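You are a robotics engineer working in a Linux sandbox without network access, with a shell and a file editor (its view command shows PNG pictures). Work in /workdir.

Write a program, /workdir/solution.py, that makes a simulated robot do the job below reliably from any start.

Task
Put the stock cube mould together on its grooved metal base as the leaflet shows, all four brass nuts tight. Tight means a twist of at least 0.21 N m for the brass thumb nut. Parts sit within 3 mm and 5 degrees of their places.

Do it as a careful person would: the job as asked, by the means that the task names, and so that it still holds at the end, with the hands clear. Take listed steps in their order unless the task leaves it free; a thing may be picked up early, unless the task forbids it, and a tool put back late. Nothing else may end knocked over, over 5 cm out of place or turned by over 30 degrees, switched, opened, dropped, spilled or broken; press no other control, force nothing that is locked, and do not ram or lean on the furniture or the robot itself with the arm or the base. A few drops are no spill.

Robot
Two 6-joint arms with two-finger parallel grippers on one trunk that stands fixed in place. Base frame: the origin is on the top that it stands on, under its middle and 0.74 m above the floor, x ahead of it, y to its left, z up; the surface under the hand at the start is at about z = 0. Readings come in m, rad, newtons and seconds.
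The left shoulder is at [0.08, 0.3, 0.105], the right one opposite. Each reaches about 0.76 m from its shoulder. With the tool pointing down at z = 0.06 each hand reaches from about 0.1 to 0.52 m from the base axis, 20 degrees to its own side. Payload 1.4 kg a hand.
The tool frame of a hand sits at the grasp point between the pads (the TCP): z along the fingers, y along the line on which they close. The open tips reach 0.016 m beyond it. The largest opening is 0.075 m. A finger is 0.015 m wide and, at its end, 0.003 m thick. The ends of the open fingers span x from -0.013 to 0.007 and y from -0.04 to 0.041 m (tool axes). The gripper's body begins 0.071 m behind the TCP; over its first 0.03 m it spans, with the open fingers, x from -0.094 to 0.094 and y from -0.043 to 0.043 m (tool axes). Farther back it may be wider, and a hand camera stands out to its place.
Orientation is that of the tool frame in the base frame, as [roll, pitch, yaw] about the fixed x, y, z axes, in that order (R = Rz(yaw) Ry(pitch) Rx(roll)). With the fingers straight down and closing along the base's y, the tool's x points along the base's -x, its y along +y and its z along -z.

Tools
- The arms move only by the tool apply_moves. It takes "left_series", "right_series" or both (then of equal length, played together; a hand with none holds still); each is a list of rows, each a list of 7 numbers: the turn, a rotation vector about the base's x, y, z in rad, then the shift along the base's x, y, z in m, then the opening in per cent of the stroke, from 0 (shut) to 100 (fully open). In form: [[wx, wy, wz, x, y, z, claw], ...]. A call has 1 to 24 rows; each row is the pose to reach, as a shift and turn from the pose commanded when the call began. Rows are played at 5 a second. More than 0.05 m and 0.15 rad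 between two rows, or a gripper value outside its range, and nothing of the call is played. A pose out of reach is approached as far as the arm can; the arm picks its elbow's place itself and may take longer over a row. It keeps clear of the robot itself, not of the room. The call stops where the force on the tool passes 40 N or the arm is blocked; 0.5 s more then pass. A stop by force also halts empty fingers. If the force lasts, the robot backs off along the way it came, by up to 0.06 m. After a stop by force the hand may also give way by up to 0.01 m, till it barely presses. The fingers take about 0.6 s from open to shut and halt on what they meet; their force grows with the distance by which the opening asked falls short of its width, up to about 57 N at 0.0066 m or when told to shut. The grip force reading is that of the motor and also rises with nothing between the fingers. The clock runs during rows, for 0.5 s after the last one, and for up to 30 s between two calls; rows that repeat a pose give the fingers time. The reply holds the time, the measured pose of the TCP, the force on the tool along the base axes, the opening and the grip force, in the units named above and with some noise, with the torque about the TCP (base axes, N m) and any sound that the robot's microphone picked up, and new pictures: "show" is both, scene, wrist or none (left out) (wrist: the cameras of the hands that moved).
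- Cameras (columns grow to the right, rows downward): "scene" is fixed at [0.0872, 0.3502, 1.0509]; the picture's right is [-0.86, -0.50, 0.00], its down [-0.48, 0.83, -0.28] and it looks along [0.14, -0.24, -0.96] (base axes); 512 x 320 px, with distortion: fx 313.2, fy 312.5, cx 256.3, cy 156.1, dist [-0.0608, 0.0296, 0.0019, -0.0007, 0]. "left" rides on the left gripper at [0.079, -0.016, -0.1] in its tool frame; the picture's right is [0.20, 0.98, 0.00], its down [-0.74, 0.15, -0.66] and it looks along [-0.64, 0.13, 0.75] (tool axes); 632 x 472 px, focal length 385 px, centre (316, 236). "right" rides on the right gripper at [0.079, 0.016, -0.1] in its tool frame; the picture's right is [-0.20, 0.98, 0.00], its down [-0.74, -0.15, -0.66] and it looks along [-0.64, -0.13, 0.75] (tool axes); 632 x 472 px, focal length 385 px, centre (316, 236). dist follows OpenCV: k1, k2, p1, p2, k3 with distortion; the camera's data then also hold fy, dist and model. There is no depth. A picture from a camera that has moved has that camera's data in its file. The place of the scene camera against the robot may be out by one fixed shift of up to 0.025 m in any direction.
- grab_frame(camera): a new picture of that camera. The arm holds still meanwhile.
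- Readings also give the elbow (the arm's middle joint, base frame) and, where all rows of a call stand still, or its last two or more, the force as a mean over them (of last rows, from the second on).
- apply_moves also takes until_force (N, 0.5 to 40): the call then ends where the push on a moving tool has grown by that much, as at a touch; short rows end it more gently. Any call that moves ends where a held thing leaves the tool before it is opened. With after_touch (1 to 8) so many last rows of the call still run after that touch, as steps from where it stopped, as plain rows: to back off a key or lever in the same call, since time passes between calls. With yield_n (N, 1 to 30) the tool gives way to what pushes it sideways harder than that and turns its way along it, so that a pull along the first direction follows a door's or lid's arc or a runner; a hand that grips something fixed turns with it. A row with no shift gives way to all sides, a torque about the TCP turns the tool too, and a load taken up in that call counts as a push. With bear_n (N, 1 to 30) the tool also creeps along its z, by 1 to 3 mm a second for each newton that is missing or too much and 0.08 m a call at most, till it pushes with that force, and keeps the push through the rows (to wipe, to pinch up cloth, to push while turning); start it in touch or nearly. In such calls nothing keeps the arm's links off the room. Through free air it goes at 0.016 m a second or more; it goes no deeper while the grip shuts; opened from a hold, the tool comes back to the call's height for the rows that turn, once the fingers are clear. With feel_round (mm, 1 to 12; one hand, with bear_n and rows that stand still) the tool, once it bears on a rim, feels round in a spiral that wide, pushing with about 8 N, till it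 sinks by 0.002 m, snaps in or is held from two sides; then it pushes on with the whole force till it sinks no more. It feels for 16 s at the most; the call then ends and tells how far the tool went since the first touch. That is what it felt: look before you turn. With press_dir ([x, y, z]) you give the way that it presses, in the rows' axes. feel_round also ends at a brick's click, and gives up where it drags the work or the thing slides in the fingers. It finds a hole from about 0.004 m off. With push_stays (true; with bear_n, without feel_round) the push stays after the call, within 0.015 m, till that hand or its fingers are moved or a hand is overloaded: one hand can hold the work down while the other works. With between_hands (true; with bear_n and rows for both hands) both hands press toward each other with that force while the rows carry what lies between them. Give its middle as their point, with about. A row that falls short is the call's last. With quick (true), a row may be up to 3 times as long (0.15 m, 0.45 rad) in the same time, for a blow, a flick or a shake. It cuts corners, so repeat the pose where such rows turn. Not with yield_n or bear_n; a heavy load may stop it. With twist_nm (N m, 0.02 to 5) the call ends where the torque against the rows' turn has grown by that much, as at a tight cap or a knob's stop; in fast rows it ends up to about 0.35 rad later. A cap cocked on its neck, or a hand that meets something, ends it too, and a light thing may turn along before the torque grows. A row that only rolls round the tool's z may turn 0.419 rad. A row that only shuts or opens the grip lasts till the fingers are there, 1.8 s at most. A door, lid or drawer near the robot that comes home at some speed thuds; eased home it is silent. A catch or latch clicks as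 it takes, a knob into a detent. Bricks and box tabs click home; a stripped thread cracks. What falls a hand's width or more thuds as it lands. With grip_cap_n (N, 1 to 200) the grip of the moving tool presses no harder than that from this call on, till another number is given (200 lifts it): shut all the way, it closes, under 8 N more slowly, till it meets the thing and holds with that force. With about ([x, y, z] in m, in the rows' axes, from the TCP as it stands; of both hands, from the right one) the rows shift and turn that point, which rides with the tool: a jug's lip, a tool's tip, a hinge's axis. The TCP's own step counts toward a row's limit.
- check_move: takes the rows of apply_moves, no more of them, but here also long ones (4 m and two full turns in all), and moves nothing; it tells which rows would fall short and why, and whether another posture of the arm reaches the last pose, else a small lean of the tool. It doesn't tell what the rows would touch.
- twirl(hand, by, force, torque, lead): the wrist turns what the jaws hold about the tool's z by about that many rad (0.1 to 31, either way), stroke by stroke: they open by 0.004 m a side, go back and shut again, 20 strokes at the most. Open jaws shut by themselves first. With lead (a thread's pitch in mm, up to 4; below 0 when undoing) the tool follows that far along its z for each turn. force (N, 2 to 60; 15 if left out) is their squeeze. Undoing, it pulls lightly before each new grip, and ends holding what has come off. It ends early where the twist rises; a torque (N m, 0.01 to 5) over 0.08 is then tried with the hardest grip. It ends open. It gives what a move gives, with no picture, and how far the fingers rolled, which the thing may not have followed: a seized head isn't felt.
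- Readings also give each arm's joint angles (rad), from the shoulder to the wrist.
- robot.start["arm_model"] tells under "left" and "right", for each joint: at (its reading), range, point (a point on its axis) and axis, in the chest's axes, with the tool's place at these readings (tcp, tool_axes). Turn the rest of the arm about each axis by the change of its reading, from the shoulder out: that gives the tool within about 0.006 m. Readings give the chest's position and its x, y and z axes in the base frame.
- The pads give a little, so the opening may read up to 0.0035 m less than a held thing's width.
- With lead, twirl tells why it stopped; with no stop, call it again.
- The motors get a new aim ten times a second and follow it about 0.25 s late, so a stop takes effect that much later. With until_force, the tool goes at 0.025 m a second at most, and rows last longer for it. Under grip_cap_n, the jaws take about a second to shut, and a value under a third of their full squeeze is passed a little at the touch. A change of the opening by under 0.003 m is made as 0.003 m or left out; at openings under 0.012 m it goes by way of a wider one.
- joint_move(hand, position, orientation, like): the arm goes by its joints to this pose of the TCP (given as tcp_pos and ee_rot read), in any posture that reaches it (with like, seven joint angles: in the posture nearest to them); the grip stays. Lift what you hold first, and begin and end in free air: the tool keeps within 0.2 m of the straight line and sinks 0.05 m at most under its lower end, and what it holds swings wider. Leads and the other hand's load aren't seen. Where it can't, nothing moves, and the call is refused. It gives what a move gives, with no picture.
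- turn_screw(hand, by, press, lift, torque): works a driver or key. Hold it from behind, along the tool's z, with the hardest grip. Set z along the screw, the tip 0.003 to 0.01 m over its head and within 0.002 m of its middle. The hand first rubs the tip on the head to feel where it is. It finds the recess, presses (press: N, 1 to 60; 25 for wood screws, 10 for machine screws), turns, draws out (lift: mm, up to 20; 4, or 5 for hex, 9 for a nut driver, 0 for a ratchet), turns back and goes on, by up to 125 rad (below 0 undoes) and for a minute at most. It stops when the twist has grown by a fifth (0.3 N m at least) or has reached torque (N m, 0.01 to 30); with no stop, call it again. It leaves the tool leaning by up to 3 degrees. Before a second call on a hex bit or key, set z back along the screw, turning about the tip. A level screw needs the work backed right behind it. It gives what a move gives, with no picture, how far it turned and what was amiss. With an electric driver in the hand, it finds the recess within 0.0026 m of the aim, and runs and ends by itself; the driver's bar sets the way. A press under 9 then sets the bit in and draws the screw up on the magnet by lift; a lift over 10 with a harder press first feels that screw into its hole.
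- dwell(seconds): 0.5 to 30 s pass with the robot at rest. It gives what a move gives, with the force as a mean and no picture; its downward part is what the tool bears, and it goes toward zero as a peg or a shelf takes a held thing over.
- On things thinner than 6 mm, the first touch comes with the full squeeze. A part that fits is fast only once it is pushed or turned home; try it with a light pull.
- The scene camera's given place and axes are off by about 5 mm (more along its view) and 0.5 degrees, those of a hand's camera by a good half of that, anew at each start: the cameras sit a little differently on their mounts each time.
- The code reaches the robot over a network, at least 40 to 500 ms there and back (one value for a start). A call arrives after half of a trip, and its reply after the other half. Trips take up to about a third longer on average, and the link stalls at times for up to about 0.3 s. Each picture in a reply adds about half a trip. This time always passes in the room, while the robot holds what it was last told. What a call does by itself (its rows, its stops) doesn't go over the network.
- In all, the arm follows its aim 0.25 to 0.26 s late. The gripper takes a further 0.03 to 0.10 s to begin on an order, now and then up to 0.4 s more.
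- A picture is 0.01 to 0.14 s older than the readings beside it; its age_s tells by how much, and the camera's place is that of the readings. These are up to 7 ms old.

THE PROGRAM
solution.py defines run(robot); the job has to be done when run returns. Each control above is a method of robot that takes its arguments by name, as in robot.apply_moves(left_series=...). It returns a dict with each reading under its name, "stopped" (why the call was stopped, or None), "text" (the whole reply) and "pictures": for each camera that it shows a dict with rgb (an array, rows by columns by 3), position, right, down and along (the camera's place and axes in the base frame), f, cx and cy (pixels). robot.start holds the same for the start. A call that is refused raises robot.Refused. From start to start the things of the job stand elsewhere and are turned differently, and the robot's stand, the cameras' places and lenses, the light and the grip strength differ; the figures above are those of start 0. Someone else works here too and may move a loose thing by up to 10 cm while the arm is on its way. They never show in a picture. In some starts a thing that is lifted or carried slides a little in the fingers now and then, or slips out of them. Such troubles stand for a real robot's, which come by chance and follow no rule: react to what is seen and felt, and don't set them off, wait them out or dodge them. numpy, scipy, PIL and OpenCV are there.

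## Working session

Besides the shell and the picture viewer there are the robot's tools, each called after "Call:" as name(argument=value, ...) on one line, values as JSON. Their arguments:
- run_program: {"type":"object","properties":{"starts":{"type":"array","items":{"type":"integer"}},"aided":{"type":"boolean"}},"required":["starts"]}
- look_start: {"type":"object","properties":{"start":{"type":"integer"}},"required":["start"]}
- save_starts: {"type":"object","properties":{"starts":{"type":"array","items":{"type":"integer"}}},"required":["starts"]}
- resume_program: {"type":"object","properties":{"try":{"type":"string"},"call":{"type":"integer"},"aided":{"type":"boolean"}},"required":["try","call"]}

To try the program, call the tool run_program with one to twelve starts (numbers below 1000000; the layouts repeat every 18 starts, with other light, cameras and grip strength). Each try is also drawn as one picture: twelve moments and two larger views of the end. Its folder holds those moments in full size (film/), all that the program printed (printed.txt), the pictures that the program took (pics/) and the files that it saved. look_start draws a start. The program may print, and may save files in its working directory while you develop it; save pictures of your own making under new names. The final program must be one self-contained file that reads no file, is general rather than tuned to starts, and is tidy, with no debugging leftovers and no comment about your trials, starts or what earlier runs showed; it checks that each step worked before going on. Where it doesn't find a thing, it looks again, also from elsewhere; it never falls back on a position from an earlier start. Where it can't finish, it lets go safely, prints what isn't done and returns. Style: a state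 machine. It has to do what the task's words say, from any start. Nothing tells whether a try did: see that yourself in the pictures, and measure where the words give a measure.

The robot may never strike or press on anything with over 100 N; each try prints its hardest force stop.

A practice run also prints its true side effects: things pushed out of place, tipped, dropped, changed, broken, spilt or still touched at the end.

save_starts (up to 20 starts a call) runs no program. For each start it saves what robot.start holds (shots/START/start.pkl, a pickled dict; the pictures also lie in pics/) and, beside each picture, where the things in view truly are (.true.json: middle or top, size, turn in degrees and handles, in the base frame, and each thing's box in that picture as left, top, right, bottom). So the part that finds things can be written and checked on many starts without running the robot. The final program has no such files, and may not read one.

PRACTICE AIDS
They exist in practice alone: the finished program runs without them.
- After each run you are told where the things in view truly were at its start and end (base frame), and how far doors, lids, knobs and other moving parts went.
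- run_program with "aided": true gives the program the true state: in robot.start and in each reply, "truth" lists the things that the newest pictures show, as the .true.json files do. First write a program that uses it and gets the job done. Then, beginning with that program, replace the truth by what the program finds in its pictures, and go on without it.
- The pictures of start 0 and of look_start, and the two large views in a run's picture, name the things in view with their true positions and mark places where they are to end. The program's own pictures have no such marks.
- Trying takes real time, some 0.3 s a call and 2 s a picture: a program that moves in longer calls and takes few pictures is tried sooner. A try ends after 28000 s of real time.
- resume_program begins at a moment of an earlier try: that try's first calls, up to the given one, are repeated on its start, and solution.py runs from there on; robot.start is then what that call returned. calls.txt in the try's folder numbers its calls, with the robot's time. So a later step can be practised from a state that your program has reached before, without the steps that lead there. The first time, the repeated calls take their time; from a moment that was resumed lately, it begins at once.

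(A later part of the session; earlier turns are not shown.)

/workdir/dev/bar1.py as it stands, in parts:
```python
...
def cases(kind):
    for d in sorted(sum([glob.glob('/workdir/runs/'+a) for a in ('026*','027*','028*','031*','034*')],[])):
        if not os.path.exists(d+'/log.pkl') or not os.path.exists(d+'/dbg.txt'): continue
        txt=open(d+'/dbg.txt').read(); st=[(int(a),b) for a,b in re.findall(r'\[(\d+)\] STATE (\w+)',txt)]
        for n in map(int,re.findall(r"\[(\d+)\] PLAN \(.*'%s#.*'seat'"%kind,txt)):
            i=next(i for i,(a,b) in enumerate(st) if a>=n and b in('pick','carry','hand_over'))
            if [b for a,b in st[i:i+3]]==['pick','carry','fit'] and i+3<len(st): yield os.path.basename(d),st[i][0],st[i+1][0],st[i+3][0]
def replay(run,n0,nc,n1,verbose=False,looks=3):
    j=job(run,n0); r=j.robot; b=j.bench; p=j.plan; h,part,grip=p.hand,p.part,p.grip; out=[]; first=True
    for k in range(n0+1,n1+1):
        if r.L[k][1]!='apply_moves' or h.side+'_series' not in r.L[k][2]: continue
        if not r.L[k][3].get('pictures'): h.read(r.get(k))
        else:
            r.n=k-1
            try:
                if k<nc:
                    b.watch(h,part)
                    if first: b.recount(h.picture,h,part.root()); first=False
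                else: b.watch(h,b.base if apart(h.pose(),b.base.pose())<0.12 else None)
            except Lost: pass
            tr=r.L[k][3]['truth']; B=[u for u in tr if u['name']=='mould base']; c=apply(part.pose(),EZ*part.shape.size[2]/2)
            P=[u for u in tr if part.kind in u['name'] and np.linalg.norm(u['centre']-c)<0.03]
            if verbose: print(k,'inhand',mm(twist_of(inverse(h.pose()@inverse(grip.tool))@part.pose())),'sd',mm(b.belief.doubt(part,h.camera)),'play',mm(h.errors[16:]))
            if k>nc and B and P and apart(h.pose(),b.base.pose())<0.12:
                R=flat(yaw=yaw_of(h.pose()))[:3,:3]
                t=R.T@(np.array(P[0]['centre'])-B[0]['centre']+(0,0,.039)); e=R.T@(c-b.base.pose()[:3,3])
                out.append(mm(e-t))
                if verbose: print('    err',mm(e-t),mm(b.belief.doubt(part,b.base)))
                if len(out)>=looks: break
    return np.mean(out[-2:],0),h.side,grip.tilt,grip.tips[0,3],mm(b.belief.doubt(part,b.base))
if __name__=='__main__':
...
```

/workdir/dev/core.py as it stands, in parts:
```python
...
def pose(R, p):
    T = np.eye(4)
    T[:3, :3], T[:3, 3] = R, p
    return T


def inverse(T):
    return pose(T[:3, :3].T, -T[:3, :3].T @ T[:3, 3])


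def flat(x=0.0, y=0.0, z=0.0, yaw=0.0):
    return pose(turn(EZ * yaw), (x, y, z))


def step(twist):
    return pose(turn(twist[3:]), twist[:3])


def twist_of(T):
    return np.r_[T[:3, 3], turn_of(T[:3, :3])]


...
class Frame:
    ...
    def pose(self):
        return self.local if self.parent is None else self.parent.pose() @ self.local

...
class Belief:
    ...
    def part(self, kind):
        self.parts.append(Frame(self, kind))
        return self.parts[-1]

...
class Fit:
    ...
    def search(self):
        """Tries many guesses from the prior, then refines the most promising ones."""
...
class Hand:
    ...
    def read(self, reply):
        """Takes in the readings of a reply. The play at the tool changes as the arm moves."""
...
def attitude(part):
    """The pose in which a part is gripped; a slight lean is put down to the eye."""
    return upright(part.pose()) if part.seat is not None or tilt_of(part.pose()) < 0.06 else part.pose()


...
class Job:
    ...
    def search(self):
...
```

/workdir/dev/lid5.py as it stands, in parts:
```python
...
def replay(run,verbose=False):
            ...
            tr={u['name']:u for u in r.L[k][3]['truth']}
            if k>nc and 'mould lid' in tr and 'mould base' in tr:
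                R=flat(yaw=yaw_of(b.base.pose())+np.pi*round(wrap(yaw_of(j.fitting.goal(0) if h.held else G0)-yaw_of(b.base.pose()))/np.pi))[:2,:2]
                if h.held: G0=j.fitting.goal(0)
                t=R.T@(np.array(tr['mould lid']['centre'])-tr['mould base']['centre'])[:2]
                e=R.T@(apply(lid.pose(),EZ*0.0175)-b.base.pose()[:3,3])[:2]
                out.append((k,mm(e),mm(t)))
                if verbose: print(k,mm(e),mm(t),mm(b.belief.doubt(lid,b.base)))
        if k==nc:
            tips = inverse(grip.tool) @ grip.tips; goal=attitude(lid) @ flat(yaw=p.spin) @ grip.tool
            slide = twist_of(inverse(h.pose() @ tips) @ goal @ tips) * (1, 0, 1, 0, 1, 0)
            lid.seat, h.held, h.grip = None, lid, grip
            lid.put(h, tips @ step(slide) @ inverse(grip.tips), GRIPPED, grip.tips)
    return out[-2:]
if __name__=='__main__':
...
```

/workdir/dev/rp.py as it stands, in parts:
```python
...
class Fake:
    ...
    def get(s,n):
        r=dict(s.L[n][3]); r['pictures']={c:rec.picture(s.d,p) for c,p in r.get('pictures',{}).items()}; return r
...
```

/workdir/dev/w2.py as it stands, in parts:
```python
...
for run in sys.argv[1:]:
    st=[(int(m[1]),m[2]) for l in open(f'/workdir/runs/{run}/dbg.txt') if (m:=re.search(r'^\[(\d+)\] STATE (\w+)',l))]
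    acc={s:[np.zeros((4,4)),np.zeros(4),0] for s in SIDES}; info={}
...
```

```bash
cd /workdir/dev; python3 - <<'E'
s=open('bar1.py').read()
s=s.replace("    return np.mean(out","""        if k==nc:
            tips = inverse(grip.tool) @ grip.tips; goal=attitude(part) @ flat(yaw=p.spin) @ grip.tool
            slide = twist_of(inverse(h.pose() @ tips) @ goal @ tips) * (1, 0, 1, 0, 1, 0)
            part.seat, h.held, h.grip = None, part, grip
            part.put(h, tips @ step(slide) @ inverse(grip.tips), core.GRIPPED, grip.tips)
    return np.mean(out""")
open('bar1.py','w').write(s)
E
export OMP_NUM_THREADS=1; (python3 bar1.py "from lid5 import model,M; SHAPES['lid']=model(*M['old'])" > /tmp/a.txt 2>/dev/null &) ; python3 bar1.py "" > /tmp/b.txt 2>/dev/null; sleep 5; paste /tmp/a.txt <(sed 's/^0[^[]*//' /tmp/b.txt)
```

```text
027_start186 370 r 0.0 0 [ 1.2  1.  -0. ] [1.1]	[ 1.1  1.  -0.2] [1.1]
027_start186 399 r 0.1 0 [0.6 0.7 0.2] [0.9]	[0.9 0.6 0.1] [0.9]
027_start187 488 r 0.0 0 [0.2 0.5 0.3] [1.2]	[0.1 0.6 0.5] [1.2]
027_start187 524 l 0.6 -50 [2.1 1.1 0. ] [0.7]	[2.  1.  0.1] [0.7]
027_start190 468 r 0.1 0 [1.1 0.3 0.5] [1.1]	[1.1 0.3 0.4] [1.1]
027_start190 500 r 0.3 0 [-1.2  0.3 -0.8] [1.1]	[-0.7  0.2 -0.8] [1.1]
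027_start195 381 l 0.3 0 [-2.7 -0.3  1. ] [1.]	[-2.6 -0.3  1. ] [1.]
027_start195 418 l 0.3 0 [-1.6 -0.3  0.5] [1.1]	[-1.3 -0.3  0.5] [1.1]
027_start197 370 r 0.2 0 [ 2.2  0.4 -0.8] [1.2]	[ 2.2  0.5 -0.7] [1.1]
027_start197 404 l 0.2 0 [ 0.3 -0.4  0.1] [1.4]	[ 0.4 -0.2 -0.2] [1.4]
027_start213 438 l 0.3 0 [-0.5  0.1 -0.4] [1.]	[-0.4  0.1 -0.4] [1.]
027_start213 472 l 0.3 0 [1.1 0.2 0. ] [1.1]	[ 1.4  0.2 -0.1] [1.1]
028_start195 380 l 0.3 0 [-0.1 -0.1 -0.2] [1.]	[ 0.1 -0.2 -0.1] [1.]
028_start195 414 l 0.3 0 [ 1.8 -0.3  0.1] [1.]	[ 2.1 -0.3  0.2] [1.]
028_start220 418 r 0.0 0 [-0.1  0.   0.4] [1.]	[0.2 0.  0. ] [1.]
028_start220 450 r 0.2 0 [-0.   0.2 -0.2] [1.]	[ 0.4  0.1 -0.3] [1.]
028_start222 435 r 0.0 0 [0.5 0.6 0.2] [1.]	[0.5 0.6 0.2] [1.]
028_start222 462 r 0.1 0 [0.2 0.6 0.9] [1.2]	[0.2 0.2 0.8] [1.2]
028_start223 371 r 0.0 0 [-0.6  0.7 -0.1] [1.1]	[-0.3  0.7 -0.3] [1.]
028_start223 399 l 0.6 -50 [1.3 0.5 0.3] [0.8]	[1.1 0.5 0.3] [0.8]
028_start224 400 r 0.1 0 [0.  0.6 0.4] [1.2]	[0.2 0.8 0.6] [1.2]
028_start224 427 l 0.1 0 [-0.1 -0.1 -0. ] [1.]	[-0.2 -0.1  0. ] [1.]
028_start226 444 r 0.1 0 [ 1.8 -0.1  0.1] [1.1]	[ 1.7 -0.   0.2] [1.1]
028_start226 478 r 0.3 0 [ 1.   0.2 -0.7] [1.1]	[ 1.7 -0.4 -0.8] [1.1]
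028_start232 417 r 0.1 0 [ 1.8  0.4 -0.2] [1.1]	[ 2.1  0.5 -0.5] [1.1]
028_start232 448 r 0.2 0 [-1.2  1.1  0.6] [1.]	[-0.8  1.1  0.5] [1.]
028_start233 379 r 0.2 0 [ 0.9  0.1 -0.4] [1.1]	[ 1.   0.2 -0.4] [1.1]
028_start233 404 l 0.2 0 [ 0.4 -0.7 -0.2] [1.]	[ 0.4 -0.7 -0.1] [1.]
031_start306 439 l 0.4 -25 [-0.4  0.1 -0.2] [0.5]	[ 0.1  0.1 -0. ] [0.5]
031_start306 479 r 0.4 25 [-1.  -0.7  0.6] [1.4]	[-0.6 -0.5  0.8] [1.4]
031_start309 427 r 0.1 0 [ 1.  -0.6  0.6] [1.1]	[ 1.7 -0.3  0.1] [1.1]
031_start309 457 l 0.1 0 [0.8 0.  0.6] [1.]	[1.  0.1 0.4] [1.]
031_start314 430 r 0.0 0 [0.  0.7 1.5] [1.2]	[0.3 1.  1.3] [1.2]
031_start314 472 l 0.1 0 [-0.6  0.2  0.8] [1.]	[-0.4 -0.1  0.8] [1.]
031_start315 360 r 0.1 0 [ 2.  -0.1  0.4] [1.1]	[ 2.  -0.2  0.5] [1.1]
031_start315 399 r 0.3 50 [-0.1  0.4 -0.4] [0.9]	[-0.1  0.5 -0.4] [0.9]
031_start316 500 r 0.1 0 [2.3 2.6 4.3] [1.8]	[1.1 2.  3. ] [1.8]
031_start316 542 r 0.3 0 [ 4.3  0.  -1.6] [1.6]	[ 4.4  0.1 -1.8] [1.5]
031_start316 805 l 0.3 0 [ 1.6 -0.4 -1.3] [1.]	[ 1.8 -0.7 -1.5] [1.]
031_start319 387 r 0.1 0 [-0.9 -0.2  0.8] [1.1]	[-0.8 -0.2  0.6] [1.1]
031_start319 416 r 0.2 0 [-0.4  0.4  0.8] [1.]	[-0.2  0.4  0.6] [1.1]
mean [0.47, 0.23, 0.21] sd [1.26, 0.58, 0.88] max [4.3 2.6 4.3]	mean [0.6, 0.22, 0.12] sd [1.2, 0.53, 0.77] max [4.4 2.  3. ]
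```

```bash
cd /workdir/dev; cat > bar2.py <<'E'
from bar1 import *
E={tuple(l.split()[:2]):l[l.index('['):].strip() for l in open('/tmp/a.txt') if l[0]=='0'}
for run,n0,nc,n1 in cases('bar'):
    s=''
    for l in open(f'/workdir/runs/{run}/dbg.txt'):
        m=re.match(r'\[(\d+)\]',l)
        if not m or not nc<int(m[1])<=n1: continue
        if '  trace' in l or '  step' in l:
            t=re.search(r'inbase \[([^]]*)\]',l)
            if t:
                v=np.array(t[1].split(),float); s+=(' w' if 'trace' in l else ' ')+('%.0f/%.0f/%.0f'%(abs(v[0])-60,v[1],v[2]-60) if v[2]>78 else '.')
    print(run[:3],run[9:],E.get((run,str(n0)),'')[:5],s[:170])
E
python3 bar2.py
```

```text
027 186 [ 1.2  1/-1/22 . . . . .
027 186 [0.6   -1/1/25 w0/-1/20 . . . . . w. . .
027 187 [0.2   2/-0/23 . . . . . . w. . .
027 187 [2.1   -2/-1/27 -1/-1/24 -0/1/21 -0/1/21 w. . . . .
027 190 [1.1   -1/0/22 -1/0/19 . . . . . .
027 190 [-1.2  1/1/23 . . . .
027 195 [-2.7  0/2/23 0/2/23 w. . . . . w. .
027 195 [-1.6  0/3/24 w. . . . . . w. .
027 197 [ 2.2  0/-2/24 . . . . . . w. .
027 197 [ 0.3  -1/-0/22 . . . . . . w. .
027 213 [-0.5  0/-1/21 . . . . .
027 213 [1.1   0/0/21 . . . . . . w. .
028 195 [-0.1  0/-1/24 -1/0/20 . . . .
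028 195 [ 1.8  0/-1/21 . . . .
028 220 [-0.1  . . . . . .
028 220 [-0.   0/-1/22 . . . . .
028 222 [0.5   1/-2/23 . . . .
028 222 [0.2   -1/1/23 . . . . . .
028 223 [-0.6  0/-1/21 . . . . . .
028 223 [1.3   -1/-0/24 0/1/20 . . .
028 224 [0.    0/1/24 . . . . .
028 224 [-0.1  0/0/20 . . . . .
028 226 [ 1.8  -0/-1/24 -0/-1/21 . . . . . .
028 226 [ 1.   0/-2/24 0/-2/19 . . . . .
028 232 [ 1.8  1/0/19 . . . . .
028 232 [-1.2  -1/-0/20 . . . w. . .
028 233 [ 0.9  0/-1/21 . . . .
028 233 [ 0.4  0/-1/25 0/-0/21 . . . . . . .
031 306 [-0.4  1/-0/21 . . . . .
031 306 [-1.   1/-1/23 0/-1/21 . . . .
031 309 [ 1.   0/1/22 . . . . .
031 309 [0.8   0/-0/23 -1/-0/19 . . . . . . w. .
031 314 [0.    1/-1/20 . . . . . w. .
031 314 [-0.6  -1/1/21 . . . .
031 315 [ 2.   0/1/19 . . . . . w. .
031 315 [-0.1  0/1/24 0/1/22 w0/-1/19 . . . w. . .
031 316 [2.3   1/-0/22 . . . . . . . . . . w. . .
031 316 [ 4.3  2/-5/26 2/-5/26 w4/-8/25 3/-6/25 w2/-5/24 2/-5/25 w3/-7/25 3/-7/25 2/-3/27 w2/-2/25 1/-3/26 w3/-2/25 1/-3/25 w16/-7/23 15/-7/25 0/-7/30 -1/-6/26 -1/-6/25 -1/-6/24 w2/-3/
031 316 [ 1.6  -1/-2/28 w0/-2/30 0/-2/34 w2/-2/37 1/-2/40 w2/-1/43 0/-2/49 1/-4/27 w0/-2/28 -1/-1/31 w2/-1/32 0/-3/31 w6/0/29 3/-0/29 . . w. . . . w. . . .
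031 319 [-0.9  . . . .
031 319 [-0.4  0/0/20 . . . .
```

```bash
cd /workdir; ls; ls dev; wc -l src/*.py; diff -r src dev/src_032 | head -150
```

```text
dev
pics
runs
shots
solution.py
src
start0
__pycache__
a.png
af.py
arm_028_start220.pkl
arm_028_start222.pkl
arm_028_start223.pkl
arm_028_start226.pkl
arm_028_start232.pkl
arm_028_start233.pkl
arm_031_start314.pkl
arm_031_start316.pkl
b.png
bar.pkl
bar.png
bar1.py
bar2.py
base.pkl
base.png
bench.py
build.py
coll.pkl
core.py
crack.pkl
crack.png
db.py
dbg.py
drop.py
drops.py
dv.py
ed.py
es.py
ex.py
exp.py
ext.py
f1.py
fitarm.py
geo.py
h_left.png
h_scene.png
hs.py
ins.py
kin.py
lay.py
lead.py
lg.sh
lid.pkl
lid.png
lid.py
lid2.py
lid3.py
lid4.py
lid5.py
lid6.py
lid7.py
lrack.pkl
lrack.png
m0.png
m1.png
meet.py
mk.sh
mkbench.py
mont.py
montage.py
ms.py
n13.py
nf.py
pb.py
pd.py
pf.py
pg.py
ph.py
pl.py
pq.py
pr.py
pr2.py
pr3.py
pr4.py
pr5.py
pr6.py
pr7.py
pr8.py
probe.py
probe2.py
probes_48213623.pkl
probes_48806254.pkl
prof.py
rc.py
reach.py
rec.py
rh.py
rp.py
sets.pkl
sh.py
sl.py
sl2.py
smoke.py
src_020
src_022
src_025
src_026
src_028
src_031
src_032
sv.py
t1.py
t2.py
t3.py
t4.py
t5.py
t6.py
t7.py
t8.py
t9.py
truths.py
tw.py
u1.py
u2.py
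u3.py
u4.py
u5.py
u6.py
un.py
unused.py
v1.py
v2.py
vis.py
w1.py
w10.py
w2.py
w3.py
w4.py
w5.py
w6.py
w7.py
w8.py
w9.py
   124 src/00_head.py
   252 src/10_shapes.py
   125 src/20_picture.py
   358 src/30_belief.py
   395 src/40_arm.py
   116 src/50_table.py
   118 src/55_hunt.py
   253 src/60_plan.py
   430 src/70_bench.py
   137 src/74_fit.py
    78 src/76_screw.py
   185 src/80_job.py
  2571 total
diff -r src/10_shapes.py dev/src_032/10_shapes.py
178,179c178,179
<     shape.box((-0.0949, -0.0649, 0.0003), (0.0949, 0.0649, LID_TOP - 0.0001))
<     shape.box((-0.023, -0.007, LID_TOP), (0.023, 0.007, 0.035), weight=0.7)
---
>     shape.box((-0.0955, -0.0655, 0), (0.0955, 0.0655, LID_TOP - 0.0005))
>     shape.box((-0.0228, -0.0067, LID_TOP), (0.0228, 0.0067, 0.0345), weight=0.7)
diff -r src/55_hunt.py dev/src_032/55_hunt.py
45,46c45
<         eye = camera.pose()
<         self.shots.append((picture, inverse(eye), self.ground_in(picture, eye), picture.edge_distances(explained)))
---
>         self.shots.append((picture, inverse(camera.pose()), picture.edge_distances(explained)))
48,55d46
<     def ground_in(self, picture, eye):
<         """Which pixels look toward open ground, and not at the leaflet or past the table."""
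<         pixels = np.dstack(np.meshgrid(np.arange(picture.width), np.arange(picture.height)))
<         rays = (pixels - picture.centre) / picture.focal @ eye[:3, :2].T + eye[:3, 2]
<         spots = eye[:2, 3] + rays[..., :2] * eye[2, 3] / np.maximum(-rays[..., 2:], 1e-3)
<         return self.open_ground[cells_of(spots.reshape(-1, 2))].reshape(picture.free.shape)
< 
<     @functools.cached_property
65c56
<     def scatter(self, places):
---
>     def scatter(self, places, relief):
71c62
<         lifts = self.relief[cells_of((points[..., :2] + places[:, None]).reshape(-1, 2))].reshape(count, -1) - points[..., 2]
---
>         lifts = relief[cells_of((points[..., :2] + places[:, None]).reshape(-1, 2))].reshape(count, -1) - points[..., 2]
77,80c68
<         """From 0 to 1: how well the part's edges and its colour show at each pose.
< 
<         It can't be in the table or the leaflet, and the leaflet's lines only count for a part that is perched on another.
<         """
---
>         """From 0 to 1: how well the part's edges and its colour show at each pose. It can't be in the table or the leaflet."""
82,83c70,71
<         sums, perched = np.zeros((4, len(turns))), self.relief[cells_of(middles)][:, None] > 0.015
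<         for picture, into, ground, distances in self.shots:
---
>         sums = np.zeros((4, len(turns)))
>         for picture, into, distances in self.shots:
89c77
<             shown = picture.lookup(picture.free, pixels) * (picture.lookup(ground, pixels) | perched) * facing * self.rows[:, 12]
---
>             shown = picture.lookup(picture.free, pixels) * facing * self.rows[:, 12]
97,98c85,86
<         random, length = self.belief.random, self.shape.size[0]
<         batches = [self.scatter(random.normal(place[:2, 3], width, (2000, 2))) for width in np.linspace(0.02, 0.12, 30)]
---
>         random, relief, length = self.belief.random, self.relief(), self.shape.size[0]
>         batches = [self.scatter(random.normal(place[:2, 3], width, (2000, 2)), relief) for width in np.linspace(0.02, 0.12, 30)]
```

```bash
cd /workdir; cat src/74_fit.py
```

```text
# ----------------------------------------------------------------------------------------------
# Putting a held part into its place
# ----------------------------------------------------------------------------------------------

class Fitting:
    def __init__(self, bench, plan):
        self.bench, self.hand, self.part, self.target = bench, plan.hand, plan.part, plan.target
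        self.gate = GATES[self.part.kind] if self.target.seat else 0.016
        self.slotted = self.part.kind == "long slat" or self.part.kind == "cross slat" and not self.target.seat
        self.pitch = 0.004 / (self.part.shape.size[0] / 2)

    def goal(self, z, x=0.0, y=0.0, yaw=0.0, pitch=0.0):
        """The tool pose that has the part this far off its target."""
        return raised(where(self.target) @ flat(x, y, 0, yaw) @ pose(turn(-EY * pitch), 0) @ inverse(self.part.local), z)

    def height(self):
        return astray(self.part, self.target)[1]

    def strayed(self):
        return astray(self.part, self.target)[0] > 0.0045

    def interlocked(self):
        """Whether a cross slat is so deep in the long slats that it could drag them out with it."""
        if self.part.kind != "cross slat" or not self.target.seat or self.target.parent.local is None:
            return False
        sideways, upward = astray(self.part, self.target)
        return sideways < 0.012 and upward < 0.02

    def look(self):
        self.bench.watch(self.hand, self.target.parent, may_hide=self.target.parent if self.part.kind == "lid" else None)

    def carry(self):
        """Lifts the part and brings it over its target. The lid hides the base, so that is first seen from two sides."""
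        bench, hand = self.bench, self.hand
        bench.rise(hand)
        bench.watch(hand, None)
        if self.part.kind == "lid" and self.target.seat:
            for spin in (0.9, -0.9):
                bench.travel(hand, shifted(self.goal(0.05), turn(EZ * (spin + yaw_of(self.goal(0)))) @ (-0.07, 0, 0)))
                bench.watch(hand, self.target.parent)
        bench.travel(hand, self.goal(self.gate + 0.03))
        self.look()

    def fit(self):
        hand, drift = self.hand, 0.0
        if self.target.parent is None:
            hand.go(self.goal(self.gate))
            hand.go(self.goal(-0.002), 0.005, touch=True)
            return
        ready = (self.gate, 0.003, 0, 0, self.pitch) if self.slotted else (self.gate,)
        for attempt in range(4):
            if not self.interlocked():
                if self.height() < self.gate / 2:
                    hand.go(raised(hand.pose(), self.gate - self.height()), 0.012)
                hand.go(self.goal(*ready))
                self.bench.aim(hand, lambda: self.goal(*ready), self.look, 3, side=0.001, height=0.0015 if self.slotted else 0.0025)
            elif attempt > 1:
                break
            if self.slotted:
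                self.slot_in(drift)
            else:
                self.ease_in(0.5 + 0.5 * attempt)
            self.look()
            if self.height() < HOME[self.part.kind] and not self.strayed():
                if self.part.kind == "lid" and apart(self.part.pose(), where(self.target)) > 0.0009:
                    self.bench.aim(hand, lambda: self.goal(0.002), self.look, 3, side=0.0006, height=0.001, lean=0.01)
                return
            drift = np.clip(drift + 0.7 * (inverse(where(self.target)) @ self.part.pose())[1, 3], -0.003, 0.003)
        raise Setback(f"the {self.part.kind} doesn't go home")

    def slot_in(self, drift):
        """Feels a slat's near end into its slot, draws it up against the slot's end, and lets the rest down."""
        pitch = self.pitch
        path = [(0.012, 0.003, 0, pitch)] + [(0.008, 0.003, yaw, pitch) for yaw in (0, 0.012, 0.025, 0, -0.012, -0.025, -0.012, 0)]
        pushes = [(0, 0, 0)] * 2 + [(0, 0, -1)] * 7
        path += [(0.006, 0, 0, pitch), (0.005, 0, 0, 0.8 * pitch), (0.004, 0, 0, 0.4 * pitch)]
        pushes += [(-1.5, 0, -1), (-2.5, 0, -1), (-2.5, 0, -1)]
        for k, yaw in enumerate((0, 0.012, 0, -0.012, 0, 0.015, 0, -0.015, 0, 0)):
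            path.append((max(0.0, 0.003 - 0.001 * k), 0, yaw, 0))
            pushes.append((-2.0 * (k < 5), 0, -2))
        poses = [self.goal(z, x, -drift, yaw, slope) for z, x, yaw, slope in path]
        self.hand.trace(poses, pushes=np.array(pushes) @ where(self.target)[:3, :3].T, touch=True)

    def ease_in(self, sway):
        """Lets the part down in short steps that steer it back over its seat, and wriggles it where it catches."""
        hand, catches = self.hand, 0
        if self.height() > self.gate - 0.003:
            hand.go(self.goal(self.gate - 0.004))
            hand.settle(self.goal((inverse(where(self.target)) @ self.part.pose())[2, 3]), side=0.0012, height=0.002, tries=2)
        for count in range(1, 16):
            before = self.height()
            hand.trace([self.goal(max(before - drop, -0.001)) for drop in (0.0025, 0.005)], touch=True)
            if self.height() < 0.0015 or self.strayed() and not self.interlocked():
                return
            caught = self.height() > before - 0.0012
            if caught or count % 3 == 2:
                self.look()
            if caught:
                if catches == 3 or catches and self.height() < HOME[self.part.kind]:
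                    return
                catches += 1
                self.wriggle(sway + 0.5 * catches)

    def wriggle(self, sway):
        """Presses the part down lightly while it sways round its place; a slat between notches only sways lengthwise."""
        height, angles = self.height(), np.arange(20) * np.pi / 4
        across = not (self.part.kind == "cross slat" and height < 0.022)
        size = np.interp(angles, (0, 2 * np.pi, 3.5 * np.pi, angles[-1]), (0.4, 1, 1, 0))
        heights = np.interp(angles, (0, 3 * np.pi), (height, max(0.0, height - 0.004)))
        rounds = np.c_[np.cos(angles), across * np.sin(angles), across * np.sin(1.5 * angles)] * size[:, None]
        poses = [self.goal(z, *offset) for z, offset in zip(heights, rounds * (0.0015, 0.0015, 0.012))]
        self.hand.trace(poses, pushes=(rounds * (sway, sway, 0) - EZ) @ where(self.target)[:3, :3].T, touch=True)

    def release(self):
        hand, part, target = self.hand, self.part, self.target
        hand.relax()
        local = inverse(target.parent.pose()) @ part.pose() if target.seat and self.height() > HOME[part.kind] else target.local
        hand.open_to(hand.grip.opening, 2)
        hand.held = None
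        doubt = spread((0.0015, 0.0015, 0.002), (0.03, 0.02, 0.015)) if target.parent else lying(0.004, 0.04)
        part.put(target.parent, local, doubt)
        hand.go(raised(hand.pose(), 0.035), 0.012)

    def inspect(self):
        """Makes sure that the part sits in its target after it was let go."""
        bench, hand, part, target = self.bench, self.hand, self.part, self.target
        if part.kind == "lid":
            for _, view in bench.vantages(part.pose(), 0.13, hands=[hand])[:1]:
                bench.travel(hand, view)
        doubt = spread((0.003, 0.003, 0.007), (0.08, 0.05, 0.03)) if target.parent else lying(0.01, 0.1)
        seen = tilt_of(target.local) < 0.1 and bench.sight(hand, part, alone=[part], doubts=[{part: doubt}])
        if not seen or target.parent and not is_home(part, target):
            raise Lost(part)
        if target.parent:
            lodge(part, target.parent, target.local)
```

```bash
cd /workdir; cat src/70_bench.py
```

```text
# ----------------------------------------------------------------------------------------------
# The bench: moving about, keeping an eye on the parts, finding and gripping them
# ----------------------------------------------------------------------------------------------

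CARRY_HEIGHT = 0.108
SHAKEN = spread(0.003, 0.01)
# The pads centre what they hold, and let it slide and swivel only in their own plane.
GRIPPED = spread((0.001, 0.0004, 0.0008), (0.01, 0.015, 0.006))
SLIPPED = spread((0.0015, 0.0003, 0.004), (0.005, 0.1, 0.005))
# How high over its seat a part may seem to be and still be home: about half of what it stands out when caught.
HOME = {"long slat": 0.0035, "cross slat": 0.0035, "lid": 0.0035, "bar": 0.007, "nut": 0.003}

View = collections.namedtuple("View", "hand picture q")


def eye_of(view):
    return view.hand.pose_at(view.q) @ view.hand.camera.local


def covers(shape, T, other):
    """Whether a shape lying at T covers the middle of another pose."""
    return (np.abs(apply(inverse(T), other[:3, 3])[:2]) < np.array(shape.size[:2]) / 2 + 0.006).all()


def astray(part, target):
    """How far a part's underside is off a target at most, whichever way round it fits: sideways, and upward."""
    outline, off = part.shape.outline(), inverse(where(target)) @ part.pose()
    outline = outline[outline[:, 2] == 0]
    spin = yaw_of(off) if part.kind == "nut" else np.pi * round(yaw_of(off) / np.pi)
    shifts = apply(off @ flat(yaw=-spin), outline) - outline
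    return np.abs(shifts[:, :2]).max(), shifts[:, 2].max()


def is_home(part, target):
    sideways, upward = astray(part, target)
    return sideways < 0.004 and -0.01 < upward < HOME[part.kind] and tilt_of(part.pose()) < 0.07


def play_in_seat(kind):
    if kind.endswith("slat"):
        return spread((0.0005, 0.0005, 0.0001), (0.015, 0.001, 0.003))
    if kind == "nut":
        return spread((0.0003, 0.0003, 0.001), 0.005)
    return spread((0.001, 0.001, 0.0004), (0.005, 0.005, 0.008))


def lodge(part, parent, local):
    part.seat = local
    part.put(parent, local, play_in_seat(part.kind))


class Bench:
    def __init__(self, robot):
        self.robot, self.belief = robot, Belief()
        self.hands = [Hand(robot, self.belief, side) for side in SIDES]
        self.room = Room(self.belief, self.hands)
        self.planner = Planner(self.belief, self.hands, self.room)
        self.things = {kind: [self.belief.part(kind) for _ in range(count)] for kind, (count, _) in LOOKS.items()}
        self.base = self.things["base"][0]
        for size in ("long", "cross"):
            rack = self.things[size + " rack"][0]
            self.things[size + " slat"] = [self.belief.part(size + " slat") for _ in rack.shape.slots]
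            for slat, y in zip(self.things[size + " slat"], rack.shape.slots):
                lodge(slat, rack, flat(0, y, RACK_FLOOR))
        self.hints, self.last_seen = {kind: [] for kind in SHAPES}, {}
        self.unparked = []

    def held(self):
        return next((hand.held for hand in self.hands if hand.held), None)

    def seated(self, kind):
        return [part for part in self.things[kind] if part.parent is self.base and part.seat is not None]

    def open_seats(self, kind):
        return [Target(self.base, seat, True) for seat in LEAFLET[kind]
                if all(apart(seat, part.seat) > 0.01 for part in self.seated(kind))]

    # Moving about

    @staticmethod
    def headroom(hand, T):
        """How far a hand at T has to rise for it and its load to clear all parts."""
        return max(0.0, CARRY_HEIGHT - apply(T, hand.loaded_points())[:, 2].min())

    def park(self, but=None):
        """Takes the empty hands out of the way."""
        for hand in [hand for hand in self.unparked if hand is not but and not hand.held]:
            self.swing(hand, hand.parked())
            self.unparked.remove(hand)

    def travel(self, hand, goal, opening=None):
        self.park(but=hand)
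        if hand not in self.unparked:
            self.unparked.append(hand)
        self.swing(hand, goal, opening)

    def swing(self, hand, goal, opening=None):
        """Goes up, over and down to a pose, by a way that the robot allows. Empty fingers take an opening on the way."""
        claw = hand.claw if opening is None or hand.held else 100 * opening / STROKE
        for out, over in itertools.product(*[hand.exits(T, self.headroom(hand, T)) for T in (hand.pose(), goal)]):
            up = [hand.posture(T) for T in hand.line(out)]
            down = [hand.posture(shifted(goal, (over - goal)[:3, 3] * share)) for share in (1, 0.5, 0)]
            way = self.crossing(hand, up[-1], down[0]) + down[1:]
            if not hand.barred(up + way):
                hand.follow(up + way, [hand.claw] * len(up) + [claw] * len(way))
                return
        self.planner.mishaps.append((hand, goal))
        raise OutOfReach(f"the {hand.side} arm finds no way to {goal[:3, 3].round(3)}")

    def crossing(self, hand, first, last):
        """The joint readings between two postures: the straight way if it is clear, or else the clearest."""
        points, drawn_in, ways = hand.loaded_points(), hand.posture(hand.stance(0, 0.2)), []
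        for stops in ([], [np.r_[last[0], first[1:]]], [np.r_[first[0], last[1:]]],
                      [np.r_[q[0], drawn_in[1:5], q[5]] for q in (first, last)], [np.r_[0, q[1:]] for q in (first, last)]):
            stops = [first, *stops, last]
            way = [q for a, b in zip(stops, stops[1:]) for q in np.linspace(a, b, int(np.abs(b - a).max() / 0.15) + 2)[1:]]
            gap = min(min(self.room.clearance(apply(hand.pose_at(q), points), [hand.held]), hand.leeway(q) / 2) for q in way)
            ways.append((gap - 0.002 * len(stops), way))
            if gap > 0.012:
                break
        return max(ways, key=lambda way: way[0])[1]

    def rise(self, hand):
        """Draws a hand straight up out of the work, as far as it can go."""
        if (height := min(0.04, self.headroom(hand, hand.pose()))) > 0.005:
            with contextlib.suppress(OutOfReach):
                hand.go(raised(hand.pose(), height), 0.012)

    def retreat(self, hand):
        """Gets a hand clear after a mishap. It keeps only a part that it truly carries."""
        if hand.held:
            hand.open_to(0, 3)
            if hand.opening < 0.002:
                self.forget(hand.held)
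                hand.held = None
        if hand.held is None and hand.claw == 0:
            hand.relax()
            hand.open_to(hand.opening + 0.014, 2, grip_cap_n=200)
        if self.held() is not hand.held and apart(hand.pose(), self.held().pose()) < 0.1:
            hand.go(hand.pose() @ flat(z=-0.05), 0.012)
        self.rise(hand)

    # Keeping an eye on the parts

    def in_view(self, hand):
        """The known parts near a hand, with those that sit in something set back to their seats."""
        parts = [part for part in self.belief.known() if apart(part.root().pose(), hand.pose()) < 0.36]
        for part in parts:
            if part.seat is not None:
                lodge(part, part.parent, part.seat)
        return parts

    def sight(self, hand, *need, doubts=(), alone=(), may_hide=None):
        """Takes a picture in which the parts in need, with all that they are in or hold, have to be as believed."""
        picture, held = hand.look(), [hand.held] if hand.held else []
        if held and hand.opening < 0.002:
            raise Lost(hand.held)
        groups = [self.belief.family(part) for part in need] + [[part] for part in (*alone, *held)]
        parts = list(dict.fromkeys(self.in_view(hand) + sum(groups, [])))
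        doubts = [{hand: SHAKEN, **{part: SLIPPED / 2 for part in held}}, *({part: 2 * SLIPPED} for part in held),
                  *doubts, {hand: 2.5 * SHAKEN}]
        return self.belief.observe(picture, hand.camera, parts, groups, doubts, may_hide)

    def watch(self, hand, part, may_hide=None):
        """Looks at the held part, if any, and at a part that someone may have moved, if any."""
        root = part and part.root()
        if part and self.sight(hand, part, alone={part} - {root}, doubts=[{root: lying(0.012, 0.15)}], may_hide=may_hide):
            return
        if hand.held and not self.sight(hand):
            raise Lost(hand.held)
        if part:
            raise Lost(part if part is not root and self.sight(hand, root) else root)

    def recount(self, picture, hand, part):
        """Tries a part at its echoes, as slots look alike and so does a bar along its length. Gives the match that is kept."""
        before, results = self.belief.save(), []
        for shift in (np.zeros(3), *part.shape.echoes):
            part.local = part.local @ flat(*shift)
            part.loosen(spread(0.002 * (shift != 0), 0))
            match = Match.of(self.belief.learn(picture, hand.camera, self.belief.family(part)).values())
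            results.append((match.evidence() - 400 * np.linalg.norm(shift), match, self.belief.save() if shift.any() else before))
            self.belief.restore(before)
        _, match, saved = max(results, key=lambda result: result[0])
        self.belief.restore(saved)
        return match

    @staticmethod
    def aim(hand, goal, look, rounds=2, **bounds):
        """Looks and corrects until the tool is at goal(), which changes with each look."""
        for _ in range(rounds):
            look()
            if not hand.settle(goal(), **bounds):
                return

    # Finding parts

    def missing(self):
        return [kind for kind, things in self.things.items() if any(part.local is None for part in things)]

    def forget(self, part):
        self.last_seen[part], self.hints[part.kind] = part.pose(), []
        part.parent = part.local = part.seat = None

    def lost(self, kind):
        """The missing parts of a kind that have been seen before."""
        return [part for part in self.things[kind] if part.local is None and part in self.last_seen]

    def may_have_fallen(self, kind):
        return kind in GRIPS and bool(self.lost(kind))

    def taken(self, T):
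        """Whether a known part lies at this place."""
        return any(covers(part.shape, part.pose(), T) for part in self.belief.parts if part.on_table())

    def sightings(self, picture, eye, kind):
        added = {part.shape.colour: 0.7 for part in self.belief.family(self.things[kind][0])} if kind == "base" else {}
        return sightings(picture, eye, kind, {**added, **LOOKS[kind][1]}) if kind in LOOKS else []

    def confirm(self, view, kind, place):
        """Takes a missing part to lie near a place if its edges show there."""
        hand, part = view.hand, next(part for part in self.things[kind] if part.local is None)
        yaws = (0.0, np.pi) if part in self.last_seen and len(self.belief.family(part)) > 1 else (0.0,)
        others, before, results = self.in_view(hand), self.belief.save(), []
        for yaw in yaws:
            part.put(None, place @ flat(yaw=yaw), lying(0.014, 0.12))
            family = self.belief.family(part)
            matches = self.belief.observe(view.picture, hand.camera, others + family, [family], [{hand: SHAKEN}])
            if matches and part.shape.echoes:
                matches = [self.recount(view.picture, hand, part)]
            found, doubt, after = part.local, self.belief.doubt(part, hand.camera), self.belief.save()
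            self.belief.restore(before)
            shows = matches and matches[0].good(0.62 if kind == "nut" else 0.7, 40)
            if shows and doubt[:2].max() < 0.004 and not self.taken(found):
                results.append((matches[0].edges, after))
        if results:
            self.belief.restore(max(results, key=lambda result: result[0])[1])
            for other in self.belief.known("bar", "nut"):
                if other is not part and other.on_table() and covers(part.shape, part.local, other.pose()):
                    self.forget(other)

    @staticmethod
    def view(hand):
        return View(hand, hand.look(), hand.q)

    def review(self, views):
        """Learns what some views show of the known parts."""
        for view in views:
            view.hand.recall(view.q)
            if known := self.in_view(view.hand):
                self.belief.observe(view.picture, view.hand.camera, known, [known], [{view.hand: SHAKEN}])

    def seek(self, view, kind, fresh):
        """Tries the hints for a kind of part that a view's fresh sightings bear out."""
        view.hand.recall(view.q)
        tried, hints = [], self.hints[kind] + [(0.7, self.last_seen[part]) for part in self.lost(kind)]
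        for _, place in sorted(hints, key=lambda hint: -hint[0]):
            outline = apply(inverse(eye_of(view)) @ place, SHAPES[kind].outline())
            shown = view.picture.lookup(view.picture.free, view.picture.pixels(outline)).mean() > 0.65
            backed = any(apart(place, T) < 0.05 and merit > 0.55 for merit, T in fresh)
            repeated = any(apart(place, T) < 0.02 and abs(wrap(yaw_of(place) - yaw_of(T), np.pi)) < 0.2 for T in tried)
            if kind in self.missing() and shown and backed and not repeated and not self.taken(place) and len(tried) < 4:
                tried.append(place)
                self.confirm(view, kind, place)

    def hunt(self, views, part, place):
        """Looks round a place for a part that may lie any way up, or may have dropped into a seat or a slot.

        If something like the part shows, but not well in every view, it gives that pose as a lead.
        """
        hunt, shape, others = Hunt(self.room, part.shape), part.shape, self.belief.known(part.kind)
        for view in views:
            self.review([view])
            hunt.add(view.picture, view.hand.camera, self.in_view(view.hand))
        targets = self.planner.slots(part) + (self.open_seats(part.kind) if self.base.local is not None else [])
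        guesses = [*hunt.likeliest(place, 6), place, *(T for _, T in self.hints[part.kind])]
        guesses = sorted((T for guess in guesses for T in (guess, overturned(shape, guess))), key=hunt.merit_of)[-11:]
        guesses += [self.last_seen[part], *sorted(map(where, targets), key=hunt.merit_of)[-2:]]
        results = []

        def attempt(guess):
            part.put(None, guess, spread(0.003, 0.06))
            matches = []
            for view in views[1:] + views:
                view.hand.recall(view.q)
                parts = list(dict.fromkeys([part, *self.in_view(view.hand)]))
                matches.append(self.belief.learn(view.picture, view.hand.camera, parts)[part])
            matches, merit = matches[-len(views):], hunt.merit_of(part.local)
            match = Match.of(matches)
            alone = all(np.linalg.norm(apply(part.local - other.pose(), hunt.middle)) > 0.008 for other in others)
            sure = match.good(0.7) and all(match.good(0.45, 18) for match in matches)
            credit = alone * (merit > 0.2) * above_table(apply(part.local, shape.edges[:, :3])[:, 2].min())
            results.append((credit * match.good(0.6, 60) * match.evidence(), sure))
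            return results[-1][0]

        if not self.belief.settle_on(guesses, attempt):
            return None
        T = plainest(part.kind, part.local)
        if not max(results)[1]:
            part.local = None
            return T
        if home := next((target for target in targets if is_home(part, target)), None):
            lodge(part, home.parent, home.local)
        elif apply(T, shape.outline())[:, 2].max() < shape.size[2] + 0.003 and tilt_of(T) < 0.15:
            part.put(None, flat(*T[:2, 3], 0, yaw_of(T)), lying(0.002, 0.03))
        else:
            part.put(None, T, spread(0.002, 0.03))
        return None

    def discover(self, views, hunted=None, place=None):
        """Looks for the missing parts in some views, the large ones first, and charts the table. Gives the hunt's lead."""
        postures = [hand.q for hand in self.hands]
        self.review(views)
        for kind in self.missing():
            seen = [(view, fresh) for view in views if (fresh := self.sightings(view.picture, eye_of(view), kind))]
            for view, fresh in sorted(seen, key=lambda pair: -pair[1][0][0]):
                self.hints[kind] += fresh
                if kind in self.missing() and not self.may_have_fallen(kind):
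                    self.seek(view, kind, fresh)
            if len(views) > 1 and kind not in self.missing():
                self.review([view for view, _ in seen])
        lead = hunted and self.hunt(views, hunted, place)
        self.room.chart([(view.picture, eye_of(view)) for view in views])
        for hand, q in zip(self.hands, postures):
            hand.recall(q)
        return lead

    def glance(self, data):
        """Takes hints from a picture of the scene camera."""
        picture = Picture(data)
        for kind in self.missing():
            self.hints[kind] += self.sightings(picture, picture.place, kind)

    def sweep(self, radius=0.14, spin=0.0):
        """Swings the hands over the table, looking for parts and mapping what is in the way."""
        views = []
        for hand in self.lookouts():
            for heading in np.linspace(-1.25 if radius < 0.16 else -0.8, PARKED if radius < 0.16 else 0.7, 7):
                with contextlib.suppress(OutOfReach):
                    self.travel(hand, hand.stance(heading, radius, spin * hand.outward), STROKE)
                    views.append(self.view(hand))
        self.discover(views)

    def lookouts(self):
        """The hands to search with: a hand that holds something is not put aside."""
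        return [hand for hand in self.hands if hand.held] or self.hands

    def vantages(self, T, back=0.03, height=0.135, hands=None):
        """Hands and poses from which a place can be seen well, the easiest first."""
        options = []
        for hand, spin, tilt in itertools.product(hands or self.lookouts(), (0, -0.8, 0.8, -1.6, 1.6), (0, 0.2, 0.4)):
            yaw = hand.heading_to(T) + spin
            wanted = tool_down(flat(*T[:2, 3], height, yaw)[:3] @ (-back - 0.2 * tilt, 0, 0, 1), yaw, tilt)
            for view in hand.exits(wanted, self.headroom(hand, wanted)):
                x, y, z = apply(inverse(view @ hand.camera.local), T[:3, 3])
                off_centre = max(0, abs(y / z + 0.12) - 0.27, abs(x) / z - 0.5)
                cost = self.planner.strain(hand, view, 0, STROKE, hand.held) + tilt + 0.3 * abs(spin) + 6 * off_centre
                if cost < BEARABLE:
                    options.append((cost + self.planner.aversion(hand, view), hand, view))
        return [option[1:] for option in sorted(options, key=lambda option: option[0])]

    def visit(self, kind, place, follow_up=True):
        """Takes a closer look at a place, from three sides if a part may have fallen there."""
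        hunted, views = self.lost(kind)[0] if self.may_have_fallen(kind) else None, []
        for hand, view in self.vantages(flat(*place[:2, 3]), 0.03 + SHAPES[kind].size[0] / 5):
            if len(views) < (3 if hunted else 1) and all(apart(view @ hand.camera.local, eye_of(other)) > 0.05 for other in views):
                with contextlib.suppress(OutOfReach):
                    self.travel(hand, view, STROKE)
                views.append(self.view(hand))
        if views and (lead := self.discover(views, hunted, place)) is not None and follow_up:
            self.visit(kind, lead, False)

    def visit_hints(self, kind, radius=0.0):
        """Visits where a missing kind of part was last seen, or a ring round that, and where something like it showed."""
        angles = self.belief.random.uniform(0, 2 * np.pi) + np.arange(3 if radius else 1) * 2 * np.pi / 3
        for place, angle in itertools.product([self.last_seen[part] for part in self.lost(kind)], angles):
            if kind in self.missing():
                self.visit(kind, shifted(place, radius * turn(EZ * angle)[0]))
        for _ in range(3):
            hints = [hint for hint in self.hints[kind] if not self.taken(hint[1])]
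            if kind not in self.missing() or not hints:
                return
            place = max(hints, key=lambda hint: hint[0])[1]
            self.visit(kind, place)
            self.hints[kind] = [hint for hint in self.hints[kind] if apart(hint[1], place) > 0.03]

    # Gripping

    def pick(self, plan):
        hand, part, grip = plan.hand, plan.part, plan.grip
        above = apply(inverse(grip.tips), part.shape.outline())[:, 2].max() + 0.009

        def goal(height=0.0):
            return attitude(part) @ flat(yaw=plan.spin) @ shifted(grip.tool, height * grip.tips[:3, 2])

        def look():
            self.watch(hand, part)

        planned = part.pose()
        self.travel(hand, goal(0.06 if plan.meeting is None else STAND_OFF), grip.opening)
        look()
        if part.root().shape.echoes and plan.meeting is None:
            self.recount(hand.picture, hand, part.root())
        if apart(planned, part.pose()) > 0.03:
            raise Setback(f"the {part.kind} has been moved")
        hand.go(goal(above))
        self.aim(hand, lambda: goal(above), look, side=0.002, height=0.003, lean=0.03, yaw=0.03)
        hand.go(goal())
        self.aim(hand, goal, look, side=0.0015, height=0.002, lean=0.025, yaw=0.025)
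        hand.open_to(0, 2)
        if abs(hand.opening - grip.width) > 0.003:
            hand.open_to(grip.opening, 2)
            raise Setback(f"the fingers didn't close on the {part.kind} as they should")
        tips = inverse(grip.tool) @ grip.tips
        slide = twist_of(inverse(hand.pose() @ tips) @ goal() @ tips) * (1, 0, 1, 0, 1, 0)
        part.seat, hand.held, hand.grip = None, part, grip
        part.put(hand, tips @ step(slide) @ inverse(grip.tips), GRIPPED, grip.tips)

    def hand_over(self, plan):
        """Offers a held part to the plan's hand, and lets go once that has it."""
        giver = plan.part.parent
        self.rise(giver)
        self.watch(giver, None)
        self.travel(giver, plan.meeting @ inverse(plan.part.local))
        self.watch(giver, None)
        self.pick(plan)
        giver.held = None
        self.retreat(giver)
        self.park()
```

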